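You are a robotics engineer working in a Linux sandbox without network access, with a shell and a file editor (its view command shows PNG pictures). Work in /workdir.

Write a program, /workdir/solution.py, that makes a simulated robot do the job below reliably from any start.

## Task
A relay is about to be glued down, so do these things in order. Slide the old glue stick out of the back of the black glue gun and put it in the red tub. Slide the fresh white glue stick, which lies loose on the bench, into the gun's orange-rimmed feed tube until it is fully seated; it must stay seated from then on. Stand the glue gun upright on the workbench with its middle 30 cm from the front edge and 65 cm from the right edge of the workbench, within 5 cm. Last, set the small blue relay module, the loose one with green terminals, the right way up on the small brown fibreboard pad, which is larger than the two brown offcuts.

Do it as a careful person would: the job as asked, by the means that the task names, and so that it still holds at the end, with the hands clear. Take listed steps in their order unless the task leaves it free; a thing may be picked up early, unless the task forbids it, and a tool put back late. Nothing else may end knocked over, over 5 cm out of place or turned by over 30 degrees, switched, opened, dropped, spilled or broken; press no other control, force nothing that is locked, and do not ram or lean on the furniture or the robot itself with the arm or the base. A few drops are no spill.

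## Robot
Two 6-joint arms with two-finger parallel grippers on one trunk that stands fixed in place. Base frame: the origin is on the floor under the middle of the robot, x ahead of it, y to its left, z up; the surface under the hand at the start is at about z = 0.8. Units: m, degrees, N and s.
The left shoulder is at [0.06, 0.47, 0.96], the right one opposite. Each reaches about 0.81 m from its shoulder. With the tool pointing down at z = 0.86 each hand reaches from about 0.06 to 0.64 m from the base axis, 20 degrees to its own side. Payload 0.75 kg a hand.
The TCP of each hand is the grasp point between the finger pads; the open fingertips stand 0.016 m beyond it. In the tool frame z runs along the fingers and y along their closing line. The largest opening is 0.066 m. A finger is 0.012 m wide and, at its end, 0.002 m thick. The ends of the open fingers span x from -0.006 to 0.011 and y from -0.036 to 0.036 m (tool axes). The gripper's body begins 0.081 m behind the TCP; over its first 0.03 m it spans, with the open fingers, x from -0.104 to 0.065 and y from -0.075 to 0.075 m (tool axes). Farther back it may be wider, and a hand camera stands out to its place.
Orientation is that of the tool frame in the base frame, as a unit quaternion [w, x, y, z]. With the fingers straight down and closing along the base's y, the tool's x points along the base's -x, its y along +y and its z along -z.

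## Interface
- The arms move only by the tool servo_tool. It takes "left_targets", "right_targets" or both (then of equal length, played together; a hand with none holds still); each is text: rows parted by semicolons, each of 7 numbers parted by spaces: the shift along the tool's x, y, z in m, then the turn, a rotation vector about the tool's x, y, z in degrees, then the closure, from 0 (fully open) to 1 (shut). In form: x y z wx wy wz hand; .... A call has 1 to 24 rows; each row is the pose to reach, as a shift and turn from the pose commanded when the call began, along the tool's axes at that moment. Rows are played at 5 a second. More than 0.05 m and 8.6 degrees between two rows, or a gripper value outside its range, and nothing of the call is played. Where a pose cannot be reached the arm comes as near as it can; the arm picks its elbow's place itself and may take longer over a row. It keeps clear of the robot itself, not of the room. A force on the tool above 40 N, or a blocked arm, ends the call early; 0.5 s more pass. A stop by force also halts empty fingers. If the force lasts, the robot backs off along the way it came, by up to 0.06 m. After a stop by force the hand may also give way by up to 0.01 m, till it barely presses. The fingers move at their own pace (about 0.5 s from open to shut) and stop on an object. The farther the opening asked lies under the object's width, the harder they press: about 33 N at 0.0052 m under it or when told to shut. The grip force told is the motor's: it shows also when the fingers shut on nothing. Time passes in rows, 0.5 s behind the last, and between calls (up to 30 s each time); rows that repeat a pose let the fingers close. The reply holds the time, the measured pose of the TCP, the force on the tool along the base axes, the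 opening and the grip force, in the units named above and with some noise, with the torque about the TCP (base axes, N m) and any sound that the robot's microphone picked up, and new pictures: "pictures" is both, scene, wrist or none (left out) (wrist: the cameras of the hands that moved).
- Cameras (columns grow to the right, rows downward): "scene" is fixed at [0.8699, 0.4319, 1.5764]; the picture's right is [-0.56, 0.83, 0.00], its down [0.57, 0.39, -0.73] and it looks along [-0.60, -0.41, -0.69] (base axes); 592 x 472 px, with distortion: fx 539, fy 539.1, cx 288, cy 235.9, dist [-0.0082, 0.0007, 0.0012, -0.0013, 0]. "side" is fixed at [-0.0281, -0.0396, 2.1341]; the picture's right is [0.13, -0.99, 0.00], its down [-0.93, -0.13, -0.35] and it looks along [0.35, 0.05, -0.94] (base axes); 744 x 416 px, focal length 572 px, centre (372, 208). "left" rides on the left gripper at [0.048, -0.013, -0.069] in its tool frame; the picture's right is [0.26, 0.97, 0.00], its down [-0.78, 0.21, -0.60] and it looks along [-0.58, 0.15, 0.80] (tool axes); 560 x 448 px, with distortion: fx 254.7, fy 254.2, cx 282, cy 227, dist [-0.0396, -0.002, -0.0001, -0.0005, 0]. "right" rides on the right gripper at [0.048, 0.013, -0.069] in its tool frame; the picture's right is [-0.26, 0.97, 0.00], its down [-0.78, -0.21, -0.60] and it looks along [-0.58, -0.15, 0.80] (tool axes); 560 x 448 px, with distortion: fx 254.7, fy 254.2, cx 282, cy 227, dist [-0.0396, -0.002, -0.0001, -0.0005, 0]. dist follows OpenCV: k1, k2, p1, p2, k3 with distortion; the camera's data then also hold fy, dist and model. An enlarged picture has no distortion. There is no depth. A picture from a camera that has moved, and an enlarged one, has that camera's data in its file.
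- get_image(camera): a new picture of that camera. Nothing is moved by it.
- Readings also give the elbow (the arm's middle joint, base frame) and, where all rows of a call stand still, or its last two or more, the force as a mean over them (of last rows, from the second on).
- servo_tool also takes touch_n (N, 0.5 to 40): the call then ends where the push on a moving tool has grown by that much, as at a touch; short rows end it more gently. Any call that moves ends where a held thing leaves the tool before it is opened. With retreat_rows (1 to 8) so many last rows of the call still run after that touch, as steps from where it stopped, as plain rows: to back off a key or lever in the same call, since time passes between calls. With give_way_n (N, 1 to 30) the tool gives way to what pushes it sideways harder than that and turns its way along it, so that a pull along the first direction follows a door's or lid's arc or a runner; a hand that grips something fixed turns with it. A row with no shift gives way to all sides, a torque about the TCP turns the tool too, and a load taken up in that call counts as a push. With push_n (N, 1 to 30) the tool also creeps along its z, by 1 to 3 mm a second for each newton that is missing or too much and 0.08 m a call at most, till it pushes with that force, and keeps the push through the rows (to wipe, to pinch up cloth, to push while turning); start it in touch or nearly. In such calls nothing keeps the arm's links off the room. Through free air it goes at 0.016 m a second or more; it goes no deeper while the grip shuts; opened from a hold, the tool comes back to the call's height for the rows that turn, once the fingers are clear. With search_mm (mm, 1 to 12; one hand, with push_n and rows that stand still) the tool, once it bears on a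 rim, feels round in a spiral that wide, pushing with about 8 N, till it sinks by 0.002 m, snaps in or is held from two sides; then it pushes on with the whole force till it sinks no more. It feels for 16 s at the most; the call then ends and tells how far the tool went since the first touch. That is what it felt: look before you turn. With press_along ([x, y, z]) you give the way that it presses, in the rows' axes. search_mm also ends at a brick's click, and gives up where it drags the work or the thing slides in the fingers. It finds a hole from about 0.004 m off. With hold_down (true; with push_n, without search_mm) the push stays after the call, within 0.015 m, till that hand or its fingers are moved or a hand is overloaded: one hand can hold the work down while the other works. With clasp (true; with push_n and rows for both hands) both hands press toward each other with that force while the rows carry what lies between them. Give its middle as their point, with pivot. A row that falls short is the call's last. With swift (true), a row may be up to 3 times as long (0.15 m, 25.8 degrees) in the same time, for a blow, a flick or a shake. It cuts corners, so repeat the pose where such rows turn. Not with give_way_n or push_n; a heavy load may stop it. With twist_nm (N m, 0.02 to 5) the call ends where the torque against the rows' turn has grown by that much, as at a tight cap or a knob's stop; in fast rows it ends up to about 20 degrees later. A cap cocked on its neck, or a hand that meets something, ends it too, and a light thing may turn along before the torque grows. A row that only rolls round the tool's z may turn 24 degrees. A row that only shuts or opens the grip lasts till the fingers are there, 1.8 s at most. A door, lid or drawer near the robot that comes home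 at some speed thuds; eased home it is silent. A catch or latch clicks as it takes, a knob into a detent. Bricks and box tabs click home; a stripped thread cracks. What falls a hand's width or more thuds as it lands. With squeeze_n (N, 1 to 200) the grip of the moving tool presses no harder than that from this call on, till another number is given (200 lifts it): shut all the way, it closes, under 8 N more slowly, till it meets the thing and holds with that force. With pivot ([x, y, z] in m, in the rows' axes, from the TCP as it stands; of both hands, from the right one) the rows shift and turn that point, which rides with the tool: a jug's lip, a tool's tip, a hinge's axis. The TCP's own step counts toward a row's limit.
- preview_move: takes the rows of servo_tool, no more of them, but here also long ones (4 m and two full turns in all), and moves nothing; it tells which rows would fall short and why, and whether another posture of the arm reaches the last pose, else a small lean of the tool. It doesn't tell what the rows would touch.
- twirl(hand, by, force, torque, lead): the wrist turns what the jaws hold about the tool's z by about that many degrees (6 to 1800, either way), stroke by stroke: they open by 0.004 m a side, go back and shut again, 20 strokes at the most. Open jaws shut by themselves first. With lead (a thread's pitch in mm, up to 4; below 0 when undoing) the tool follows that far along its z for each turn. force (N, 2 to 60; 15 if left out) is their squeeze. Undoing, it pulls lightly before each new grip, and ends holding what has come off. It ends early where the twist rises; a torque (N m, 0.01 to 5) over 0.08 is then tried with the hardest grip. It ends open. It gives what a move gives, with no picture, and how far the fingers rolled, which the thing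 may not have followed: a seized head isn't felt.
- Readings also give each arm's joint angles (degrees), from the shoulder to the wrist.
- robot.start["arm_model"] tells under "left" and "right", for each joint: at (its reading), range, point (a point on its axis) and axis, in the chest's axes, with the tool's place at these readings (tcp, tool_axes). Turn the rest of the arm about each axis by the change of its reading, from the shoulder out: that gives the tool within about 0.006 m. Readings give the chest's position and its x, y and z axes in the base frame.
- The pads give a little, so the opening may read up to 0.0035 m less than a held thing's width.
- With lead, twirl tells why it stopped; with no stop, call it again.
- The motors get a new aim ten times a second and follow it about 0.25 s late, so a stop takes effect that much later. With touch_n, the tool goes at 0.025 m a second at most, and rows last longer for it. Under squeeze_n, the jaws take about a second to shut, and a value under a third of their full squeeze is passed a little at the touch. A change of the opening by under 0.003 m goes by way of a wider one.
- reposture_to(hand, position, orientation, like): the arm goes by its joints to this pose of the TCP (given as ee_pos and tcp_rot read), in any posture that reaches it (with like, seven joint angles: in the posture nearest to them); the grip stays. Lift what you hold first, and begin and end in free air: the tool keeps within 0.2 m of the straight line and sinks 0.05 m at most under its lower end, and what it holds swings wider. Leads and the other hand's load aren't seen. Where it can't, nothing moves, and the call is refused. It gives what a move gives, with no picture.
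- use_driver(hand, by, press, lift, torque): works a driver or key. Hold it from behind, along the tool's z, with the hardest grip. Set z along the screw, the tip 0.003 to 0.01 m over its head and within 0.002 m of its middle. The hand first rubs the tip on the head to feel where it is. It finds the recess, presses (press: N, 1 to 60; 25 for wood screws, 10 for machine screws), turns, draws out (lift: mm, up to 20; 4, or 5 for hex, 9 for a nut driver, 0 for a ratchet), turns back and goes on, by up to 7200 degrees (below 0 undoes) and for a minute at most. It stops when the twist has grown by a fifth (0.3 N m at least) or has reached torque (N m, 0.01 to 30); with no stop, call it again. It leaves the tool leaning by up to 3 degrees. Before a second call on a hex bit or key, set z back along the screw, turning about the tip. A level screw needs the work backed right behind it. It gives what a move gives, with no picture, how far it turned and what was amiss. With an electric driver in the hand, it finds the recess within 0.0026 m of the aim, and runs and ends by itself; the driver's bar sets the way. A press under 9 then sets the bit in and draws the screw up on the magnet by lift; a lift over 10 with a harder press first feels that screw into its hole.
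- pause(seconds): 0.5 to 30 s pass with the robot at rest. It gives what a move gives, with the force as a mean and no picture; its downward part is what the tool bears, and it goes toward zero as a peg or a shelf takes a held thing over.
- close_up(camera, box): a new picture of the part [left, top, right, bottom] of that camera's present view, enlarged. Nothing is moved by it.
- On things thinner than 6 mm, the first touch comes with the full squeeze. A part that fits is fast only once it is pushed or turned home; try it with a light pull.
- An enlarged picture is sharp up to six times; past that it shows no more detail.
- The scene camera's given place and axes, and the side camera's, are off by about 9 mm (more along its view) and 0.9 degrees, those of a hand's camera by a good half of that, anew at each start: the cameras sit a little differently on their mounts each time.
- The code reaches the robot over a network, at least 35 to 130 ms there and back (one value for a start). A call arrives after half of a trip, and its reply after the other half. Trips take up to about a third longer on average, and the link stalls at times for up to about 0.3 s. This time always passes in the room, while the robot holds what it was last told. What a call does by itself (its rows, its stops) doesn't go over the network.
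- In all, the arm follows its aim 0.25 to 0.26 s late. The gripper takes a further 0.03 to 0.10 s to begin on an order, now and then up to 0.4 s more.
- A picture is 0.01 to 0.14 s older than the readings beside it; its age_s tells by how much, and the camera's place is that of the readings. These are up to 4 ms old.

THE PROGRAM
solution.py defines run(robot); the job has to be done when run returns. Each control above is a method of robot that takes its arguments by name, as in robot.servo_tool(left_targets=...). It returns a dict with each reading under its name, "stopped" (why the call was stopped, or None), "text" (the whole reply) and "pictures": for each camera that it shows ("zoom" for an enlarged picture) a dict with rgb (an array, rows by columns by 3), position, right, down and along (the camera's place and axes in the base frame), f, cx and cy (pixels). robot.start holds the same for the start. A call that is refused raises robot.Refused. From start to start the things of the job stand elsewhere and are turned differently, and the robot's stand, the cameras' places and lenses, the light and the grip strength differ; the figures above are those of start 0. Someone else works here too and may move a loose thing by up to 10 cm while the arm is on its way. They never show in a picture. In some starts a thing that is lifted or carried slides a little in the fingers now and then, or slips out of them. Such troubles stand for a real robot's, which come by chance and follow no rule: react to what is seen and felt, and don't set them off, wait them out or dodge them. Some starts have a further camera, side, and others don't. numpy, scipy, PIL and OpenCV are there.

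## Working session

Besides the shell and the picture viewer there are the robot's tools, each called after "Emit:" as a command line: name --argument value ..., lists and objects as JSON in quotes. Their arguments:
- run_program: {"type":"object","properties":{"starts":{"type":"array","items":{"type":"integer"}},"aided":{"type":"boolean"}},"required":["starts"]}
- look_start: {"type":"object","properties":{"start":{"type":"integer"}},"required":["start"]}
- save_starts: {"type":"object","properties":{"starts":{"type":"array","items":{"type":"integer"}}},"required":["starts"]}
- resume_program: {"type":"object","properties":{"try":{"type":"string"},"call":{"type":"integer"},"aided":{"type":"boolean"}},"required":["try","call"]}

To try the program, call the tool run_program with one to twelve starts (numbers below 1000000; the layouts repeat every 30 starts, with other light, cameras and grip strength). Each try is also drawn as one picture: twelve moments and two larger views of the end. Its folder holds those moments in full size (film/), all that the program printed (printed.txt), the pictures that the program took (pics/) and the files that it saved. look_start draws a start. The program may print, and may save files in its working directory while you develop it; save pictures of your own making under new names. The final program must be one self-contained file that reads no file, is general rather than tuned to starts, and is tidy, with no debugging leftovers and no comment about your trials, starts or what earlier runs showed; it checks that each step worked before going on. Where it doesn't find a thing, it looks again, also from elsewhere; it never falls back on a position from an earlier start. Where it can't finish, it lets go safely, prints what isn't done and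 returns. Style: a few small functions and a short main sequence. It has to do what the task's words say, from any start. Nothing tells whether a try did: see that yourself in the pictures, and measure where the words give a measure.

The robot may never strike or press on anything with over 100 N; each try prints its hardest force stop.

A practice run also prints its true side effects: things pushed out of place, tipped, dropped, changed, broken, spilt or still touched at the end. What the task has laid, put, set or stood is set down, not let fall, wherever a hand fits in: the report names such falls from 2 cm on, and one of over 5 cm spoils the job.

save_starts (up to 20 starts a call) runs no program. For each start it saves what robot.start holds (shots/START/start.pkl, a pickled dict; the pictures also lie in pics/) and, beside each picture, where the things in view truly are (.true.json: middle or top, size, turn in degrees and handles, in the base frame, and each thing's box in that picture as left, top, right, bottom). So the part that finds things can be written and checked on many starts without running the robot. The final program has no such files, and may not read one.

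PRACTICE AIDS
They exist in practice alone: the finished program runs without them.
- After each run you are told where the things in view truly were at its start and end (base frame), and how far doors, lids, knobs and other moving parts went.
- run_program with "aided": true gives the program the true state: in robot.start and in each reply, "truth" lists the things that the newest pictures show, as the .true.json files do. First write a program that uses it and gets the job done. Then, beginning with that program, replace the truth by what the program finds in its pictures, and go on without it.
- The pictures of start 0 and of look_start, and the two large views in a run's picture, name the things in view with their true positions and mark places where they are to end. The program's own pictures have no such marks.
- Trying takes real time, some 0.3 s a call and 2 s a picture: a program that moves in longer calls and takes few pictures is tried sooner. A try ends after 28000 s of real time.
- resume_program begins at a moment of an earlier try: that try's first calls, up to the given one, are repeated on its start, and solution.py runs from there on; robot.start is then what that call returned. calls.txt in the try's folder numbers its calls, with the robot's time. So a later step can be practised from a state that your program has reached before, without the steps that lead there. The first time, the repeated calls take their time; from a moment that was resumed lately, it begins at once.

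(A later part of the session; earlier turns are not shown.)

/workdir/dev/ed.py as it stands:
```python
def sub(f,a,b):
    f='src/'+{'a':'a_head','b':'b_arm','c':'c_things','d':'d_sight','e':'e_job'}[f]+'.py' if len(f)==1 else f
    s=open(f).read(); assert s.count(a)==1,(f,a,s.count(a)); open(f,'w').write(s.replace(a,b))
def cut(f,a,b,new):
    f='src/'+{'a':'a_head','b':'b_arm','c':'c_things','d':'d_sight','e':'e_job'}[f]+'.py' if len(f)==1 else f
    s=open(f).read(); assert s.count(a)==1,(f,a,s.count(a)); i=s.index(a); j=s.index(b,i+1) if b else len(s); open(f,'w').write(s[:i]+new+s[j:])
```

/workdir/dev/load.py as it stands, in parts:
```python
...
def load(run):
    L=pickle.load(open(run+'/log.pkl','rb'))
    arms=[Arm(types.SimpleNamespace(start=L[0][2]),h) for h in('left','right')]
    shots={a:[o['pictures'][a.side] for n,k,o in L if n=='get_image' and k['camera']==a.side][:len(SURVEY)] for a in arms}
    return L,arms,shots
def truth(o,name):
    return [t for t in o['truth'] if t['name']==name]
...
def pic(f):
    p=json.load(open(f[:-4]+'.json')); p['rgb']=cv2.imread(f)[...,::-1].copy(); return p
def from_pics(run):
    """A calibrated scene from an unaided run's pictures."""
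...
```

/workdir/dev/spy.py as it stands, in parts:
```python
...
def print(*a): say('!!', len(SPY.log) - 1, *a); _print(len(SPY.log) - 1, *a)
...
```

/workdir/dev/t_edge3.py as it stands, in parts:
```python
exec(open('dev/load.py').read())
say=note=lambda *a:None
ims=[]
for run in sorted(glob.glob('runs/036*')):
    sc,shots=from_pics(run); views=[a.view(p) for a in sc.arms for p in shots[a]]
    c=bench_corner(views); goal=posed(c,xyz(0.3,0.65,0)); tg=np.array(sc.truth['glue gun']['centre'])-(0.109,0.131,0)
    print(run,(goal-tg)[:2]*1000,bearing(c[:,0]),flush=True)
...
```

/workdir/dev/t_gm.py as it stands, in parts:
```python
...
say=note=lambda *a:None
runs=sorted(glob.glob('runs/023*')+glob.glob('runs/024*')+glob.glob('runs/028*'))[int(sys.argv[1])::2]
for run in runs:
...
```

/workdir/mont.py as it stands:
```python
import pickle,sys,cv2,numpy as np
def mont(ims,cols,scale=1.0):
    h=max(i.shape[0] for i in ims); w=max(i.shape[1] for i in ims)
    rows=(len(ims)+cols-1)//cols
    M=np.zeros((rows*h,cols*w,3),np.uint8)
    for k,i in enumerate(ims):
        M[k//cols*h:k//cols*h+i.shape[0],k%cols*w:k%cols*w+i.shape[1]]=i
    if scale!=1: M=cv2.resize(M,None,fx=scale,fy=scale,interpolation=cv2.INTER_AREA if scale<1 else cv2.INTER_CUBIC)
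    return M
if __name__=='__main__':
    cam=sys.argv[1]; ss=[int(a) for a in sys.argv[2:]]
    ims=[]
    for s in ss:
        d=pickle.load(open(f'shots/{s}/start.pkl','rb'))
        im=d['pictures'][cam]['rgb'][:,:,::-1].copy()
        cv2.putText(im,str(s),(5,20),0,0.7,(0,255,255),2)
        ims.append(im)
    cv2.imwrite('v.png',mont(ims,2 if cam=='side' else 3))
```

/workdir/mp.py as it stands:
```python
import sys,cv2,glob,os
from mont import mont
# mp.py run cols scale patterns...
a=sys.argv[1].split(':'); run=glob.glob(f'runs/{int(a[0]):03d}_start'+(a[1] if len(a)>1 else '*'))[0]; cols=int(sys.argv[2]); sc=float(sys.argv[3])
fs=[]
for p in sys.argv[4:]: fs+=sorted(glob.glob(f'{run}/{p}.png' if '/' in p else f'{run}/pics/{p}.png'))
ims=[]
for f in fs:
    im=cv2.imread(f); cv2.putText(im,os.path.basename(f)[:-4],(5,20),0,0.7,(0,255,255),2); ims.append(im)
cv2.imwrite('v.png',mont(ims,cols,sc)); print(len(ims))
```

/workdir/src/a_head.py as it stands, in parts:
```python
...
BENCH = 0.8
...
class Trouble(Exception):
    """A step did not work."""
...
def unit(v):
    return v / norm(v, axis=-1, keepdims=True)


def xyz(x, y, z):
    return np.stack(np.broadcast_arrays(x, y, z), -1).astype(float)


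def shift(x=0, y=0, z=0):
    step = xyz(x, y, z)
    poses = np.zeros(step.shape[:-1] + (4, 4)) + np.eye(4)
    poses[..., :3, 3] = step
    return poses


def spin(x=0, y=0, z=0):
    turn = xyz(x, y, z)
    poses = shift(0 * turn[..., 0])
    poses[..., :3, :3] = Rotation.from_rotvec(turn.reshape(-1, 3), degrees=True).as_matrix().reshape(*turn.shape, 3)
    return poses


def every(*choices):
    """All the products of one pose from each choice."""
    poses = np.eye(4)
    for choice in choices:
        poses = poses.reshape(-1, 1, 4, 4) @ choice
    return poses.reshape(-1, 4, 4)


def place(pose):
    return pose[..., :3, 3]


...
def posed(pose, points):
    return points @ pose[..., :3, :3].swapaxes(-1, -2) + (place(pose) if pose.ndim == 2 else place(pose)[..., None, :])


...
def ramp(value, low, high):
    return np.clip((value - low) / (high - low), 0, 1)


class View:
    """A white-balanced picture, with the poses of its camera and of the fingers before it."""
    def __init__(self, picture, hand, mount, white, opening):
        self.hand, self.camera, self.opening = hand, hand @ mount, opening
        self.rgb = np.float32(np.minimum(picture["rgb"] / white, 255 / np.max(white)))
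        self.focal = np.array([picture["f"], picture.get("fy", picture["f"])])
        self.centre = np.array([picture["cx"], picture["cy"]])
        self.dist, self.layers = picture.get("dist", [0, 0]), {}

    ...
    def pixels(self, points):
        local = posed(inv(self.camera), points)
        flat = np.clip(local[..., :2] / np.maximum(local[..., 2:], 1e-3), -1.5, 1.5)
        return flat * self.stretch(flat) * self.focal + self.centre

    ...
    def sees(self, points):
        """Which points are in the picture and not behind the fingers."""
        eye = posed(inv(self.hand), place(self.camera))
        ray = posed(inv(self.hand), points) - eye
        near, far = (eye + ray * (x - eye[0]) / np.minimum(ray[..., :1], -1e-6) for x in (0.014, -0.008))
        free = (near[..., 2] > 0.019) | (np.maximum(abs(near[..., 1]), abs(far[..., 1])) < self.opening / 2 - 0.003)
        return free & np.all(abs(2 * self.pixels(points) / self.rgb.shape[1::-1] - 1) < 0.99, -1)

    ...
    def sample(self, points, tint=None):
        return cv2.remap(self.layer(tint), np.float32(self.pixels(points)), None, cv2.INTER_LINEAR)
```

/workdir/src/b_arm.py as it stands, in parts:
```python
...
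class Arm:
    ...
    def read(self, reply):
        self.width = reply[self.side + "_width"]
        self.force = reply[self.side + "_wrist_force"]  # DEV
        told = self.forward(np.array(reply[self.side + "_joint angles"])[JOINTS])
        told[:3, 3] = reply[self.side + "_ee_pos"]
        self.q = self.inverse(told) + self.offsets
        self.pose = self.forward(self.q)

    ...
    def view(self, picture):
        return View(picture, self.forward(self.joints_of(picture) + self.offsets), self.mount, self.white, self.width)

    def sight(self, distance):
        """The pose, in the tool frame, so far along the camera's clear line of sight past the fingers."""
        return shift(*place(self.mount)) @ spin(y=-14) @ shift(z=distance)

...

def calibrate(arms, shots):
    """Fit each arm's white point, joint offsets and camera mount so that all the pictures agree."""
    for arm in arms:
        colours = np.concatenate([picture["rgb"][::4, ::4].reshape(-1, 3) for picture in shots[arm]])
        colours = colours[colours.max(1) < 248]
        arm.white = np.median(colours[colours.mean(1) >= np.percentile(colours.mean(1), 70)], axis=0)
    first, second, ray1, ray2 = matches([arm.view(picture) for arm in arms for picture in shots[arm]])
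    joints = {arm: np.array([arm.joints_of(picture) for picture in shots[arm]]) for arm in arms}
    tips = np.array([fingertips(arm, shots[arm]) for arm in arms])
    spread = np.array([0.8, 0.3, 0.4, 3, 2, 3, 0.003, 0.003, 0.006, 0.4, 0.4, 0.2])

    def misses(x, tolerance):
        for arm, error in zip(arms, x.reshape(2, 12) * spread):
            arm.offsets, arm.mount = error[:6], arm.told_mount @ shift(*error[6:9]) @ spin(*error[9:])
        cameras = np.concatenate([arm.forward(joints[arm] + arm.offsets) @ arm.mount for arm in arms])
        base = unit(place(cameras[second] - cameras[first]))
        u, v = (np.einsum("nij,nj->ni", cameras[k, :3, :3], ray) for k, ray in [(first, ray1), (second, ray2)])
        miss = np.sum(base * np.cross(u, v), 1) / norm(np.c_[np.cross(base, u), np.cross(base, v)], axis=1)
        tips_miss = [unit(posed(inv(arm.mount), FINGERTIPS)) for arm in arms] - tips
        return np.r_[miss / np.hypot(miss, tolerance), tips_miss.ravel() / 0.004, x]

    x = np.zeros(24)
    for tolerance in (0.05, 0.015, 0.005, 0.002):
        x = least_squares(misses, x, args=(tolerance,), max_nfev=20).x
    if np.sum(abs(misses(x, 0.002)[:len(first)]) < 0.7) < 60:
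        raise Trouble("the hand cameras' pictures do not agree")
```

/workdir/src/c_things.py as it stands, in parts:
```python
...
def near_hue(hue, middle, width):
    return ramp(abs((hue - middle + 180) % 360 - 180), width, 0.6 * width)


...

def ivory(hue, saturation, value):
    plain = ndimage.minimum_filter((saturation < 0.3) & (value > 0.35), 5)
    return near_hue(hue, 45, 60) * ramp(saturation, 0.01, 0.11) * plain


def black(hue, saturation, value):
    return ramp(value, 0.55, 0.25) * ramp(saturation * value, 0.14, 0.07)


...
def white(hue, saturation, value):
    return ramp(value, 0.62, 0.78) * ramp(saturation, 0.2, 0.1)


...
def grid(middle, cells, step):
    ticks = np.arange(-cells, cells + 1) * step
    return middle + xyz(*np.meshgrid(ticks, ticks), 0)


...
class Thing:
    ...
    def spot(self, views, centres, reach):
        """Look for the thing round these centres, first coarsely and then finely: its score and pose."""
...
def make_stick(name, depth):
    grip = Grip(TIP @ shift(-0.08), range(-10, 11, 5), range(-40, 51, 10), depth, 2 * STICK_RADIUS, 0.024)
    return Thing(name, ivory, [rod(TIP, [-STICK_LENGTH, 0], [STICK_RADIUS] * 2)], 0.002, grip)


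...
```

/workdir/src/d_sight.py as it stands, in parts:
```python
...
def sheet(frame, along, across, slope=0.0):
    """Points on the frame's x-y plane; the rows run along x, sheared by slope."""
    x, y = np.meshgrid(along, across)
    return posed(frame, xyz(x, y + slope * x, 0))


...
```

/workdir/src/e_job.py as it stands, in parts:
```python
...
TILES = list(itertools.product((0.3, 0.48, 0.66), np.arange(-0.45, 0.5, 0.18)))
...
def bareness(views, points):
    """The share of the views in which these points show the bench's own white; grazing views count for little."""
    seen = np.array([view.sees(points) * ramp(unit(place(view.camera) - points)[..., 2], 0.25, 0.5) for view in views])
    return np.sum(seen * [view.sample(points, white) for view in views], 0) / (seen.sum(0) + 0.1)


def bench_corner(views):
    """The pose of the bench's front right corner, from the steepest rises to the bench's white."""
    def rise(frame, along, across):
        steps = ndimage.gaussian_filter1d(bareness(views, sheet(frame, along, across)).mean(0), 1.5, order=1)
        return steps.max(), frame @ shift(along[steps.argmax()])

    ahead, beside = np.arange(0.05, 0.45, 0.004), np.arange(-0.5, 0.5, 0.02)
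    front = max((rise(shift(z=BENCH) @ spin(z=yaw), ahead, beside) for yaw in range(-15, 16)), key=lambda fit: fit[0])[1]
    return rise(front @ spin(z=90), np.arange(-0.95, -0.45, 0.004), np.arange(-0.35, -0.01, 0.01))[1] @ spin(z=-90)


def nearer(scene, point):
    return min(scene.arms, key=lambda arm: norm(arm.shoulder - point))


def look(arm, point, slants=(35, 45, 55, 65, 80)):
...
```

View /workdir/v.png

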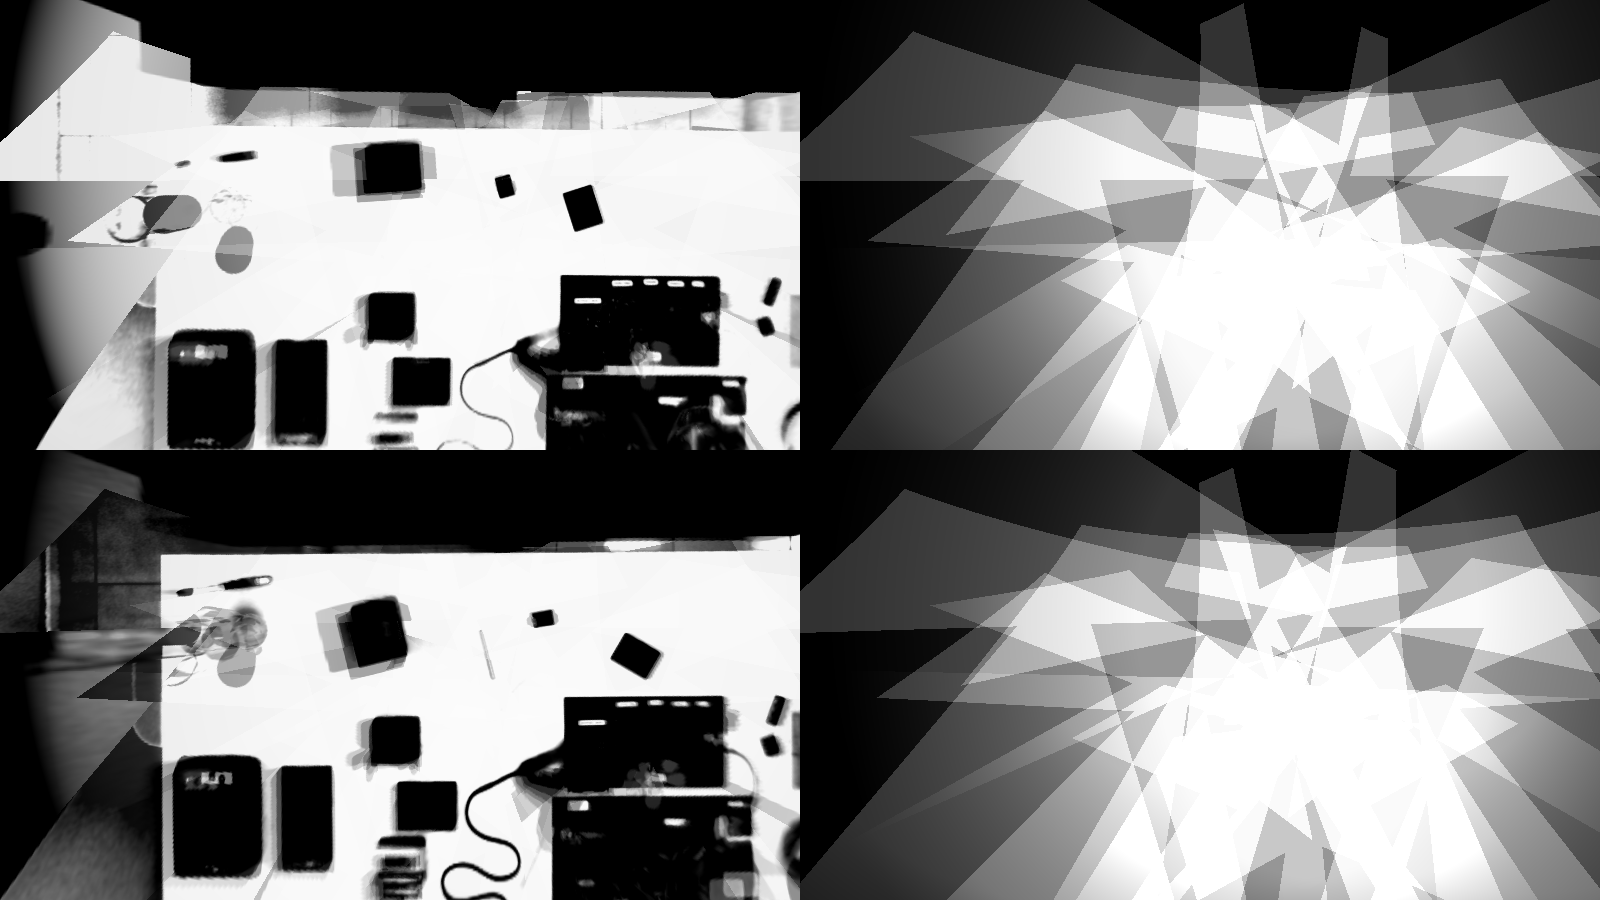

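```bash
cd /workdir; cat > dev/t_edge4.py <<'E'
exec(open('dev/load.py').read())
say=note=lambda *a:None
R=[]
for run in sorted(glob.glob('runs/023*')+glob.glob('runs/024*')+glob.glob('runs/028*')+glob.glob('runs/036*')):
    sc,shots=from_pics(run); views=[a.view(p) for a in sc.arms for p in shots[a]]
    c=np.array(sc.truth['glue gun']['centre'])-(0.409,0.781,0.06)
    def col(P):
        seen=np.array([v.sees(P)*ramp(unit(place(v.camera)-P)[...,2],0.25,0.5) for v in views])[...,None]
        return np.sum(seen*[v.sample(P) for v in views],0)/(seen.sum(0)+1e-3)
    fl=np.median(col(sheet(shift(*c),np.arange(0.0,0.3,0.01),np.arange(-0.04,-0.01,0.005))).reshape(-1,3),0)
    be=np.median(col(sheet(shift(*c),np.arange(0.01,0.3,0.01),np.arange(0.01,0.04,0.005))).reshape(-1,3),0)
    ff=np.median(col(sheet(shift(*c),np.arange(-0.02,-0.008,0.004),np.arange(0.1,1.1,0.02))).reshape(-1,3),0)
    bf=np.median(col(sheet(shift(*c),np.arange(0.01,0.03,0.004),np.arange(0.1,1.1,0.02))).reshape(-1,3),0)
    im=np.uint8(np.clip(col(sheet(shift(z=BENCH),np.arange(0.05,0.8,0.003),np.arange(-1,0.6,0.003)))*200,0,255)).swapaxes(0,1)[...,::-1].copy()
    cv2.putText(im,run.split('start')[1],(200,20),0,0.6,(0,255,255),2)
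    R.append((fl.mean()/be.mean(),run,fl,be,ff,bf,im))
R.sort(key=lambda r:-r[0])
for r in R[:14]+R[-2:]: print(f'{r[0]:.2f}',*r[1:6])
cv2.imwrite('v.png',mont([r[-1] for r in R[:8]+R[-1:]],3,1))
E
python dev/t_edge4.py
```

```text
0.76 runs/028_start69016 [0.59 0.56 0.54] [0.72 0.74 0.78] [0.54 0.52 0.49] [0.98 0.99 0.99]
0.72 runs/036_start215568 [0.89 0.88 0.88] [1.21 1.23 1.23] [0.78 0.77 0.75] [1.21 1.22 1.22]
0.72 runs/023_start109 [0.72 0.69 0.66] [0.96 0.96 0.95] [0.4  0.39 0.37] [0.98 0.99 0.99]
0.72 runs/023_start114 [0.6  0.57 0.54] [0.8  0.8  0.79] [0.53 0.5  0.47] [0.98 0.98 0.98]
0.71 runs/024_start11018 [0.71 0.69 0.67] [0.97 0.97 0.97] [0.54 0.51 0.48] [0.92 0.92 0.92]
0.71 runs/024_start8015 [0.64 0.61 0.59] [0.86 0.87 0.87] [0.4  0.39 0.37] [0.97 0.98 0.98]
0.71 runs/036_start207796 [0.62 0.59 0.57] [0.84 0.83 0.84] [0.55 0.52 0.49] [0.97 0.97 0.97]
0.71 runs/028_start117008 [0.69 0.66 0.64] [0.94 0.94 0.94] [0.55 0.52 0.49] [0.94 0.94 0.94]
0.70 runs/024_start5012 [0.67 0.65 0.62] [0.92 0.92 0.93] [0.54 0.51 0.49] [0.96 0.96 0.97]
0.70 runs/036_start231114 [0.61 0.58 0.55] [0.82 0.82 0.82] [0.58 0.54 0.52] [0.95 0.96 0.96]
0.70 runs/036_start277715 [0.62 0.59 0.56] [0.84 0.84 0.84] [0.37 0.35 0.34] [0.96 0.97 0.96]
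0.70 runs/023_start111 [0.7  0.67 0.65] [0.96 0.96 0.96] [0.59 0.57 0.55] [1.03 1.03 1.04]
0.70 runs/024_start3000 [0.64 0.6  0.57] [0.87 0.87 0.86] [0.5  0.47 0.44] [0.94 0.94 0.95]
0.69 runs/036_start238885 [0.66 0.63 0.61] [0.9  0.91 0.92] [0.52 0.5  0.48] [0.92 0.93 0.94]
0.65 runs/036_start223341 [0.61 0.58 0.55] [0.88 0.89 0.89] [0.53 0.51 0.48] [0.96 0.97 0.97]
0.64 runs/036_start254410 [0.61 0.58 0.6 ] [0.93 0.94 0.93] [0.57 0.54 0.51] [0.98 0.98 0.98]
```

View /workdir/v.png

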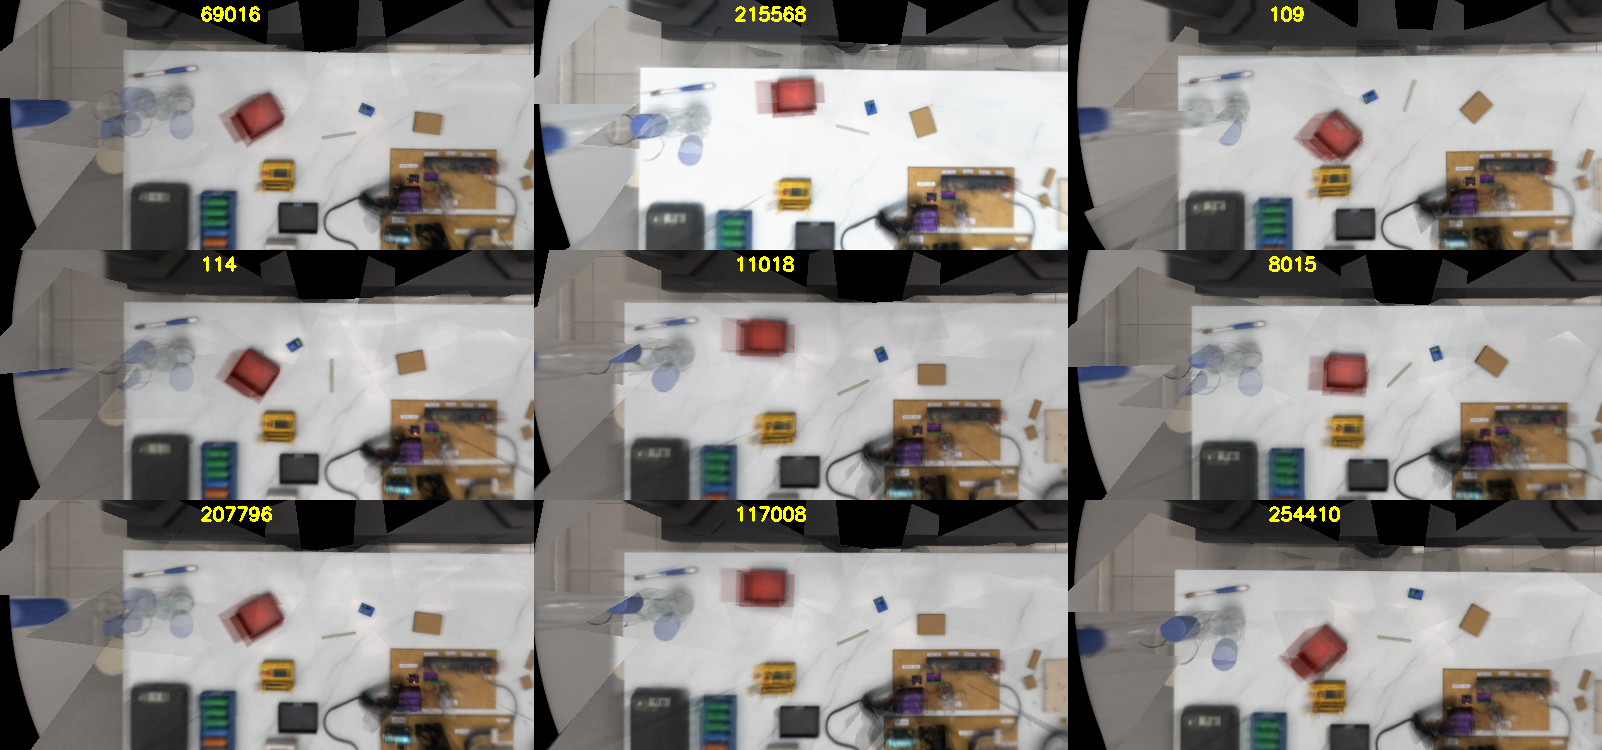

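```bash
cd /workdir; cat > dev/t_white.py <<'E'
exec(open('dev/load.py').read())
say=note=lambda *a:None
R=[]
for run in sorted(glob.glob('runs/023*')+glob.glob('runs/024*')+glob.glob('runs/028*')+glob.glob('runs/036*')):
    sc,shots=from_pics(run)
    for a in sc.arms:
        P=sheet(shift(z=BENCH),np.arange(0.28,0.5,0.01),np.arange(-0.3,0.3,0.01)); C=[]
        per=[]
        for p in shots[a]:
            v=a.view(p); px=v.pixels(P)[v.sees(P)].astype(int); c=p['rgb'][px[:,1],px[:,0]]; C.append(c); per.append(int(np.median(c)) if len(c)>50 else 0)
        C=np.vstack(C); m=np.median(C,0)
        R.append((m.mean()/a.white.mean(),run[-8:],a.side,a.white,m,(C.max(1)>=248).mean().round(2),per))
R.sort(key=lambda r:-r[4].mean())
for r in R[:14]+R[-4:]: print(f'{r[0]:.2f}',*r[1:])
print(np.percentile([r[0] for r in R],[0,5,25,50,75,95,100]))
E
python dev/t_white.py; python mp.py 36:215568 4 0.7 007_left 014_left 022_left 024_right 032_right 039_right 173_right 221_zoom
```

```text
1.28 rt215568 left [171. 195. 206.] [225. 255. 255.] 0.84 [254, 254, 254, 0, 252, 254, 255]
1.10 start111 left [210. 222. 228.] [231. 244. 250.] 0.54 [228, 244, 252, 0, 218, 248, 254]
1.05 art14021 right [225. 229. 227.] [237. 241. 239.] 0.26 [242, 239, 228, 0, 245, 241, 173]
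1.06 start109 left [215. 229. 231.] [228. 243. 245.] 0.45 [229, 252, 226, 0, 235, 246, 249]
1.06 art57015 left [211. 227. 238.] [224. 240. 251.] 0.6 [236, 241, 240, 0, 233, 254, 236]
1.02 start109 right [223. 234. 234.] [229. 240. 239.] 0.21 [238, 243, 240, 0, 217, 226, 238]
1.20 rt215568 right [183. 202. 204.] [219. 242. 247.] 0.49 [247, 222, 252, 0, 238, 249, 173]
1.08 start107 left [200. 216. 222.] [215. 233. 239.] 0.41 [242, 217, 255, 0, 228, 244, 244]
1.01 start111 right [214. 229. 233.] [215. 231. 236.] 0.16 [229, 228, 231, 0, 225, 225, 181]
1.00 rt200024 left [217. 231. 231.] [216. 230. 230.] 0.12 [232, 225, 219, 0, 220, 236, 211]
1.04 tart9006 left [207. 219. 225.] [214. 227. 233.] 0.13 [230, 228, 217, 0, 193, 226, 234]
1.02 art57015 right [207. 223. 230.] [212. 227. 235.] 0.17 [221, 232, 238, 0, 172, 215, 220]
0.98 art12009 right [221. 232. 231.] [217. 228. 227.] 0.07 [222, 222, 234, 0, 225, 212, 227]
1.01 tart9006 right [208. 220. 226.] [210. 222. 228.] 0.07 [216, 232, 214, 0, 220, 206, 236]
1.00 start114 right [156. 171. 172.] [156. 171. 173.] 0.0 [174, 170, 169, 0, 103, 149, 168]
0.99 rt129004 left [161. 170. 175.] [159. 168. 173.] 0.0 [179, 169, 161, 0, 163, 163, 169]
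0.96 rt223341 left [163. 171. 172.] [157. 164. 165.] 0.0 [159, 160, 172, 0, 154, 185, 166]
0.98 rt223341 right [156. 168. 171.] [153. 164. 167.] 0.0 [166, 162, 155, 0, 158, 169, 129]
[0.94 0.97 0.99 1.   1.01 1.06 1.28]
8
```

View /workdir/v.png

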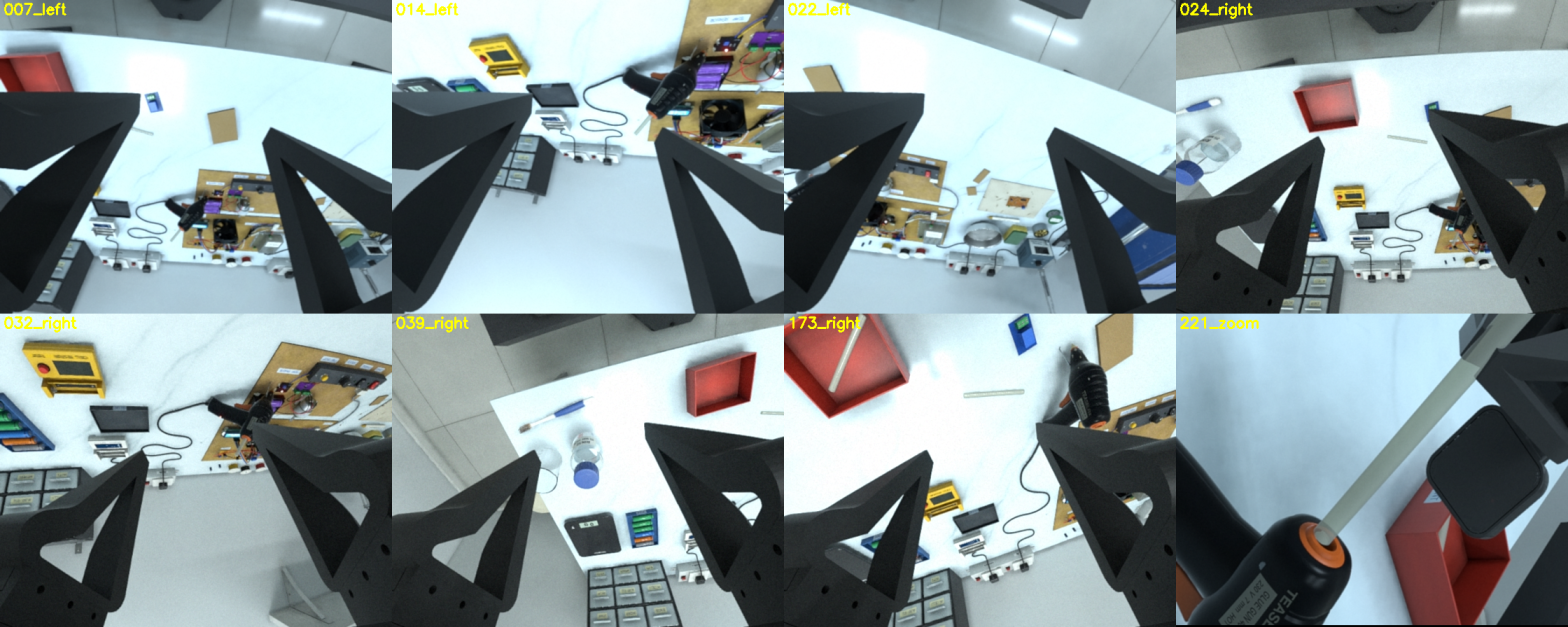

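```bash
cd /workdir; python - <<'E'
exec(open('dev/ed.py').read())
sub('b','''def calibrate(arms, shots):''','''def white_point(pictures):
    """The colour of the bench, which is the brightest surface; its cast is taken where it is not overexposed."""
    def brightest(colours):
        return np.median(colours[colours.mean(1) >= np.percentile(colours.mean(1), 70)], axis=0)

    colours = np.concatenate([picture["rgb"][::4, ::4].reshape(-1, 3) for picture in pictures])
    cast = brightest(colours[colours.max(1) < 248])
    return cast * np.max(brightest(colours) / cast)


def calibrate(arms, shots):''')
cut('b','''        colours = np.concatenate([picture["rgb"][::4, ::4].reshape(-1, 3) for picture in shots[arm]])''','''    first, second, ray1''','''        arm.white = white_point(shots[arm])
''')
sub('c','ramp(value, 0.62, 0.78) * ramp(saturation, 0.2, 0.1)','ramp(value, 0.55, 0.95) * ramp(saturation, 0.2, 0.1)')
E
cat > dev/t_expo.py <<'E'
exec(open('dev/load.py').read())
say=note=lambda *a:None
def rises(views,c):
    out=[]
    for frame,along,across in [(shift(0,0,BENCH),np.arange(0.05,0.45,0.004),np.arange(-0.5,0.5,0.02)),(shift(c[0],0,BENCH)@spin(z=90),np.arange(-0.95,-0.45,0.004),np.arange(-0.35,-0.01,0.01))]:
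        st=ndimage.gaussian_filter1d(bareness(views,sheet(frame,along,across)).mean(0),1.5,order=1); t=abs(along-c[len(out)//2])<0.025
        out+=[st[t].max(),st[~t].max()]
    return out
R=[]
for run in sorted(glob.glob('runs/023*')+glob.glob('runs/024*')+glob.glob('runs/028*')+glob.glob('runs/036*'))[int(sys.argv[1])::2]:
    sc,shots0=from_pics(run); c=np.array(sc.truth['glue gun']['centre'])-(0.409,0.781,0.06)
    for level in (None,110,270,300,330):
        shots={}
        for a in sc.arms:
            g=1 if level is None else level/white_point(shots0[a]).mean()
            shots[a]=[dict(p,rgb=np.uint8(np.clip(p['rgb']*g,0,255))) for p in shots0[a]]; a.white=white_point(shots[a])
        views=[a.view(p) for a in sc.arms for p in shots[a]]
        goal=posed(bench_corner(views),xyz(0.3,0.65,0))
        R.append([level or 0,norm((goal-c)[:2]-(0.3,0.65))*1000,*np.array(rises(views,c))*100])
pickle.dump(R,open(f'/tmp/e{sys.argv[1]}.pkl','wb'))
E
time (python dev/t_expo.py 0 & python dev/t_expo.py 1; wait); cat > dev/t_expo2.py <<'E'
import pickle,numpy as np
np.set_printoptions(suppress=True,precision=1)
R=np.array(pickle.load(open('/tmp/e0.pkl','rb'))+pickle.load(open('/tmp/e1.pkl','rb')))
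for l in np.unique(R[:,0]):
    r=R[R[:,0]==l]; print(l,'err, front true/false, right true/false, ratios'); print(np.percentile(np.c_[r[:,1:],r[:,2]/r[:,3],r[:,4]/r[:,5]],[0,50,100],axis=0))
E
python dev/t_expo2.py
```

```text
0.0 err, front true/false, right true/false, ratios
[[ 0.  15.4  1.4  7.8  1.3  3.3  2.1]
 [ 4.5 18.   2.9 11.8  3.3  6.1  3.8]
 [12.8 21.4  5.  15.5  4.6 13.   9.9]]
110.0 err, front true/false, right true/false, ratios
[[ 0.  15.4  1.4  7.8  1.3  3.3  2. ]
 [ 4.5 18.1  2.8 11.9  3.3  6.3  3.9]
 [12.8 21.5  5.  15.5  4.6 13.1  9.9]]
270.0 err, front true/false, right true/false, ratios
[[ 0.  15.8  1.5  7.   1.4  3.2  1.9]
 [ 4.5 18.3  3.  11.3  3.2  5.9  3.9]
 [12.8 21.3  5.3 16.7  4.5 11.9  8.9]]
300.0 err, front true/false, right true/false, ratios
[[ 0.  12.9  1.4  4.3  1.8  1.8  1.3]
 [ 4.5 16.2  4.3  8.7  3.   3.6  2.9]
 [12.2 18.4  7.4 15.8  4.3 11.   5.4]]
330.0 err, front true/false, right true/false, ratios
[[  0.   10.    1.9   2.3   2.1   1.1   0.8]
 [  4.6  13.3   5.9   5.7   3.2   2.2   2. ]
 [180.2  15.7   9.2  13.2   4.4   6.9   3.6]]
real	1m14.923s
user	2m26.423s
sys	0m0.817s
```

```bash
cd /workdir; python - <<'E'
exec(open('dev/ed.py').read())
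cut('e','def bench_corner(views):','def nearer(','''def bench_corner(views):
    """The pose of the bench's front right corner, from the steepest rises to the bench's white."""
    def edge(frames, along, across):
        bare = [bareness(views, sheet(frame, along, across)) for frame in frames]
        rises = np.median(ndimage.gaussian_filter1d(bare, 2, order=1), 1)
        if rises.max() < 0.02:
            raise Trouble("the bench's edges are not in sight")
        k, column = np.unravel_index(rises.argmax(), rises.shape)
        return frames[k] @ shift(along[column])

    front = edge(every(shift(z=BENCH), spin(z=range(-15, 16))), np.arange(0.05, 0.45, 0.004), np.arange(-0.5, 0.5, 0.02))
    return edge([front @ spin(z=90)], np.arange(-0.95, -0.45, 0.004), np.arange(-0.35, -0.01, 0.01)) @ spin(z=-90)


''')
sub('dev/t_expo.py','st=ndimage.gaussian_filter1d(bareness(views,sheet(frame,along,across)).mean(0),1.5,order=1)','st=np.median(ndimage.gaussian_filter1d(bareness(views,sheet(frame,along,across)),2,order=1),0)')
sub('dev/t_expo.py','''        goal=posed(bench_corner(views),xyz(0.3,0.65,0))''','''        try: goal=posed(bench_corner(views),xyz(0.3,0.65,0))
        except Trouble: goal=c''')
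E
time (python dev/t_expo.py 0 & python dev/t_expo.py 1; wait); python dev/t_expo2.py
```

```text
0.0 err, front true/false, right true/false, ratios
[[ 0.  12.7  0.6  7.7  0.6  4.3  2.2]
 [ 4.5 14.8  1.5 10.9  2.4  9.8  4.7]
 [15.6 16.2  3.3 13.6  3.6 23.8 18.4]]
110.0 err, front true/false, right true/false, ratios
[[ 0.  12.8  0.6  7.4  0.6  4.   2. ]
 [ 4.5 14.9  1.4 11.   2.4 10.1  4.6]
 [15.6 16.3  3.4 13.9  3.7 23.6 18.3]]
270.0 err, front true/false, right true/false, ratios
[[ 0.  12.3  0.6  6.1  0.6  3.9  1.7]
 [ 4.5 15.3  1.9 10.1  2.4  8.2  4.7]
 [12.8 16.3  3.5 13.6  4.  24.6 16.9]]
300.0 err, front true/false, right true/false, ratios
[[ 0.  10.   0.8  3.7  0.9  2.1  1.4]
 [ 4.5 13.7  3.2  7.7  2.1  4.4  3.7]
 [12.8 15.4  5.1 11.8  3.7 18.8  9.6]]
330.0 err, front true/false, right true/false, ratios
[[  0.    7.4   0.7   1.9   1.2   1.1   0.8]
 [  6.   11.5   4.6   5.3   2.2   2.4   2.6]
 [247.8  14.1   6.9   9.6   3.6  16.9   6.4]]
real	1m17.403s
user	2m28.825s
sys	0m0.829s
```

```bash
cd /workdir; cat > dev/t_expo3.py <<'E'
exec(open('dev/load.py').read())
say=note=lambda *a:None
R=[]
N=['glue gun','spent cell tub','fresh','relay module','fibreboard mounting pad']
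for run in sorted(glob.glob('runs/023*')+glob.glob('runs/024*')+glob.glob('runs/028*')+glob.glob('runs/036*'))[int(sys.argv[1])::2]:
    sc,shots0=from_pics(run); n=run.split('start')[1]
    T={}
    for f in glob.glob(f'shots/{n}/pics/*.true.json'):
        for t in json.load(open(f))['things']:
            if 'centre' in t: T['fresh' if t['name']=='hot glue stick' and t['centre'][2]<0.82 else t['name']]=np.array(t['centre'])
    for level in (None,290):
        shots={}
        for a in sc.arms:
            g=1 if level is None else level/white_point(shots0[a]).mean()
            shots[a]=[dict(p,rgb=np.uint8(np.clip(p['rgb']*g,0,255))) for p in shots0[a]]; a.white=white_point(shots[a])
        views=[a.view(p) for a in sc.arms for p in shots[a]]; row=[]
        for th,nm in zip(sc.things,N):
            s,p=th.spot(views,TILES,0.1); row+=[s,norm((place(p)-T[nm])[:2])*1000]
        R.append([level or 0,*row])
        if max(row[1::2])>20 or min(row[::2])<0.35: print(n,level,np.array(row),flush=True)
pickle.dump(R,open(f'/tmp/e{sys.argv[1]}.pkl','wb'))
E
time (python dev/t_expo3.py 0 & python dev/t_expo3.py 1; wait); python - <<'E'
import pickle,numpy as np
np.set_printoptions(suppress=True,precision=2,linewidth=150)
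R=np.array(pickle.load(open('/tmp/e0.pkl','rb'))+pickle.load(open('/tmp/e1.pkl','rb')))
for l in np.unique(R[:,0]): print(np.percentile(R[R[:,0]==l],[0,10,50,100],axis=0))
E
```

```text
108 290 [0.5  6.5  0.62 5.83 0.22 4.53 0.64 4.26 0.7  3.33]
107 290 [0.53 4.3  0.68 4.03 0.19 3.42 0.65 4.07 0.65 2.83]
110 290 [0.53 4.   0.54 4.27 0.25 4.81 0.64 0.9  0.62 2.  ]
109 290 [ 0.55  9.34  0.64 12.78  0.19  7.56  0.55 10.42  0.62  4.02]
112 290 [0.54 3.5  0.64 4.92 0.3  3.61 0.63 3.61 0.62 2.13]
111 290 [0.53 6.5  0.7  4.3  0.2  4.8  0.7  3.48 0.69 4.84]
114 None [0.5  6.1  0.64 5.1  0.25 4.6  0.53 3.26 0.68 2.15]
114 290 [  0.5    6.1    0.64   5.1    0.1  356.5    0.53   3.82   0.66   2.15]
113 290 [0.55 9.18 0.67 4.72 0.17 4.6  0.68 4.51 0.6  7.28]
116 290 [0.54 2.06 0.71 2.06 0.26 3.49 0.7  2.3  0.61 2.  ]
115 290 [0.53 6.04 0.66 4.03 0.17 5.58 0.59 6.37 0.6  7.3 ]
10027 290 [0.56 6.08 0.65 5.1  0.32 5.49 0.61 6.08 0.6  5.57]
118 290 [ 0.56 11.01  0.66  5.    0.25  9.33  0.58  5.2   0.59  8.88]
12009 290 [0.51 6.   0.69 5.22 0.17 3.82 0.65 4.27 0.69 5.89]
11018 290 [0.54 2.12 0.64 4.27 0.25 4.62 0.64 4.37 0.7  3.56]
14021 290 [0.58 9.01 0.68 4.24 0.22 5.53 0.63 6.17 0.68 8.06]
13030 290 [0.53 4.3  0.67 3.   0.23 2.44 0.65 2.14 0.68 4.87]
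3000 290 [0.56 1.5  0.69 1.8  0.18 1.61 0.68 1.12 0.68 0.28]
4021 290 [0.51 5.1  0.7  2.92 0.14 3.49 0.61 2.3  0.63 3.42]
5012 290 [  0.58   3.     0.68   1.58   0.18 615.68   0.58   1.06   0.68   1.41]
6003 290 [0.55 3.64 0.67 3.54 0.24 3.61 0.66 3.54 0.69 3.77]
7024 290 [0.57 4.3  0.64 1.   0.24 0.89 0.68 2.26 0.69 1.89]
8015 290 [0.56 7.16 0.71 7.16 0.2  6.68 0.55 6.08 0.67 6.05]
9006 290 [0.55 8.9  0.76 6.02 0.17 5.95 0.61 3.82 0.65 5.81]
105002 290 [0.56 2.   0.7  0.71 0.24 1.34 0.6  1.06 0.69 2.06]
117008 290 [0.55 1.58 0.68 5.   0.17 4.22 0.63 4.07 0.69 3.35]
129004 290 [0.57 4.3  0.64 1.8  0.25 1.   0.64 1.27 0.7  2.41]
141019 None [ 0.54 10.06  0.62 13.6   0.24  8.92  0.51 12.    0.63  5.66]
Still running in the background as job /tmp/bash_jobs.1000/71e6f13a616f (pid 8102).
```

```bash
cd /workdir; grep None /tmp/bash_jobs.1000/71e6f13a616f/stdout; tail -8 /tmp/bash_jobs.1000/71e6f13a616f/stdout; cat > dev/t_expo4.py <<'E'
# collect close views of the loose fresh stick at its starting place
exec(open('dev/load.py').read())
say=note=lambda *a:None
D=[]
for run in sorted(glob.glob('runs/023*')+glob.glob('runs/024*')+glob.glob('runs/028*')+glob.glob('runs/036*')):
    sc,shots=from_pics(run); n=run.split('start')[1]
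    t=[t for f in glob.glob(f'shots/{n}/pics/*.true.json') for t in json.load(open(f))['things'] if t['name']=='hot glue stick' and t['centre'][2]<0.82][0]
    c=np.array(t['centre'])
    fs=[f for f in sorted(glob.glob(run+'/pics/*.png')) if not os.path.basename(f).startswith('000') and 'zoom' not in f][14:]
    for f in fs:
        a=sc.arms['right' in f]; p=pic(f); v=a.view(p); ax=v.hand@a.sight(0); l=posed(inv(ax),c)
        if norm(l[:2])<0.02 and l[2]>0.27:
            D.append((n,f,p,v.hand,a.mount,[dict(rgb=s['rgb'][::2,::2].copy()) for s in shots[a]],c,t['yaw'])); break
pickle.dump(D,open('/tmp/sticks.pkl','wb')); print(len(D))
E
python dev/t_expo4.py; cat > dev/t_expo5.py <<'E'
exec(open('dev/load.py').read())
D=pickle.load(open('/tmp/sticks.pkl','rb')); th=make_stick('s',0.01); ims=[]
for level in (None,110,250,270,290):
    R=[]
    for n,f,p,hand,mount,shots,c,yaw in D:
        g=1 if level is None else level/white_point(shots).mean(); G=lambda p:dict(p,rgb=np.uint8(np.clip(p['rgb']*g,0,255)))
        v=View(G(p),hand,mount,white_point([G(s) for s in shots]),0.066)
        s,q=th.spot([v],[c],0.02,yaw); R.append(s)
        if level is None:
            im=cv2.resize(np.hstack([np.uint8(np.clip(v.sample(grid(c,70,0.001))*200,0,255))[...,::-1],cv2.cvtColor(np.uint8(255*v.sample(grid(c,70,0.001),ivory)),cv2.COLOR_GRAY2BGR)]),None,fx=1.4,fy=1.4); cv2.putText(im,f'{n} {s:.2f}',(5,15),0,0.5,(0,0,255),1); ims.append((s,im))
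    print(level,np.percentile(R,[0,5,10,25,50,100]))
ims.sort(key=lambda x:x[0]); cv2.imwrite('v.png',mont([i for _,i in ims[:12]],4,1))
E
python dev/t_expo5.py
```

```text
114 None [0.5  6.1  0.64 5.1  0.25 4.6  0.53 3.26 0.68 2.15]
141019 None [ 0.54 10.06  0.62 13.6   0.24  8.92  0.51 12.    0.63  5.66]
21012 None [0.5  5.   0.65 3.16 0.32 5.19 0.62 5.59 0.63 6.25]
215568 None [0.49 7.43 0.68 5.83 0.27 4.   0.63 3.82 0.68 3.88]
231114 None [0.5  5.15 0.61 5.22 0.33 3.12 0.53 2.75 0.7  1.13]
[[ 0.    0.48  1.    0.53  0.71  0.24  1.08  0.51  0.5   0.6   0.28]
 [ 0.    0.5   2.35  0.63  1.96  0.36  2.03  0.54  1.69  0.62  2.04]
 [ 0.    0.53  5.7   0.67  4.24  0.5   4.    0.62  3.82  0.68  4.29]
 [ 0.    0.57 11.01  0.75 13.6   0.6   9.88  0.69 12.    0.74  9.25]]
[[290.     0.49   1.5    0.54   0.71   0.1    0.89   0.52   0.5    0.59   0.28]
 [290.     0.5    2.35   0.63   1.8    0.14   2.54   0.55   1.21   0.6    2.  ]
 [290.     0.54   6.     0.67   4.3    0.19   4.8    0.63   3.82   0.67   4.02]
 [290.     0.58  11.01   0.76  13.6    0.32 692.91   0.71  12.     0.72   9.25]]
46
None [0.37 0.5  0.53 0.64 0.68 0.73]
110 [0.16 0.36 0.42 0.53 0.66 0.73]
250 [0.32 0.36 0.37 0.49 0.59 0.74]
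270 [0.18 0.23 0.23 0.32 0.38 0.6 ]
290 [0.07 0.09 0.11 0.2  0.25 0.49]
```

View /workdir/v.png

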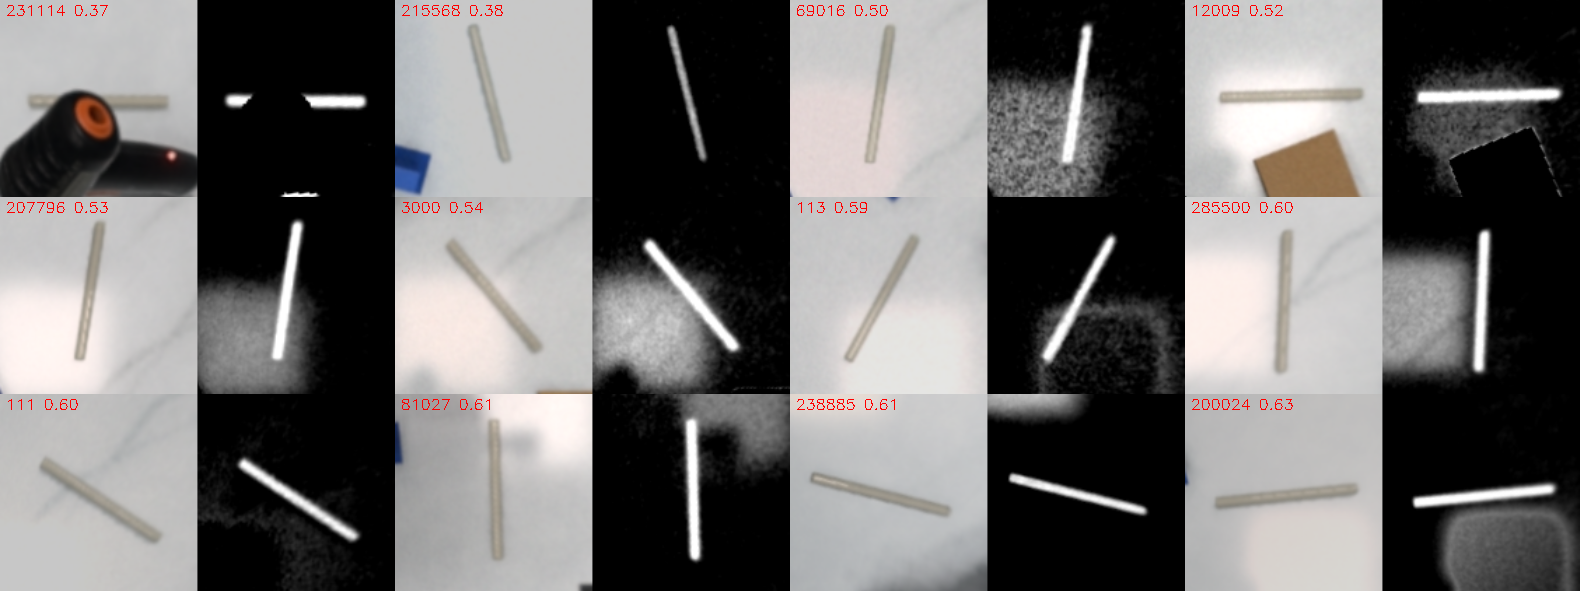

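```bash
cd /workdir; python - <<'E'
exec(open('dev/ed.py').read())
sub('a','''        self.rgb = np.float32(np.minimum(picture["rgb"] / white, 255 / np.max(white)))
''','''        balanced = np.float32(picture["rgb"] / white)
        self.rgb = np.where(picture["rgb"] > 245, balanced.max(2, keepdims=True), balanced)  # overexposure stays white
''')
E
python dev/t_expo5.py; cp v.png v1.png
python - <<'E'
exec(open('dev/ed.py').read())
cut('c','def ivory(','def black(','''def ivory(hue, saturation, value):
    """Pale, faintly yellow and a little darker than what lies around."""
    plain, shade = ndimage.minimum_filter((saturation < 0.3) & (value > 0.35), 5), value * (1 - saturation) + 0.01
    darker = ramp(ndimage.grey_closing(shade, 31) / shade, 1.06, 1.2)
    return near_hue(hue, 45, 60) * ramp(saturation, 0.01, 0.06) * plain * darker


''')
E
python dev/t_expo5.py
```

```text
None [0.37 0.5  0.53 0.64 0.68 0.73]
110 [0.16 0.36 0.42 0.53 0.66 0.73]
250 [0.31 0.36 0.37 0.49 0.59 0.74]
270 [0.18 0.22 0.23 0.32 0.38 0.6 ]
290 [0.02 0.07 0.12 0.2  0.26 0.49]
None [0.39 0.69 0.71 0.73 0.75 0.8 ]
110 [0.38 0.68 0.69 0.72 0.76 0.8 ]
250 [0.4  0.58 0.61 0.69 0.74 0.79]
270 [0.31 0.34 0.36 0.52 0.62 0.76]
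290 [0.01 0.07 0.1  0.24 0.38 0.72]
```

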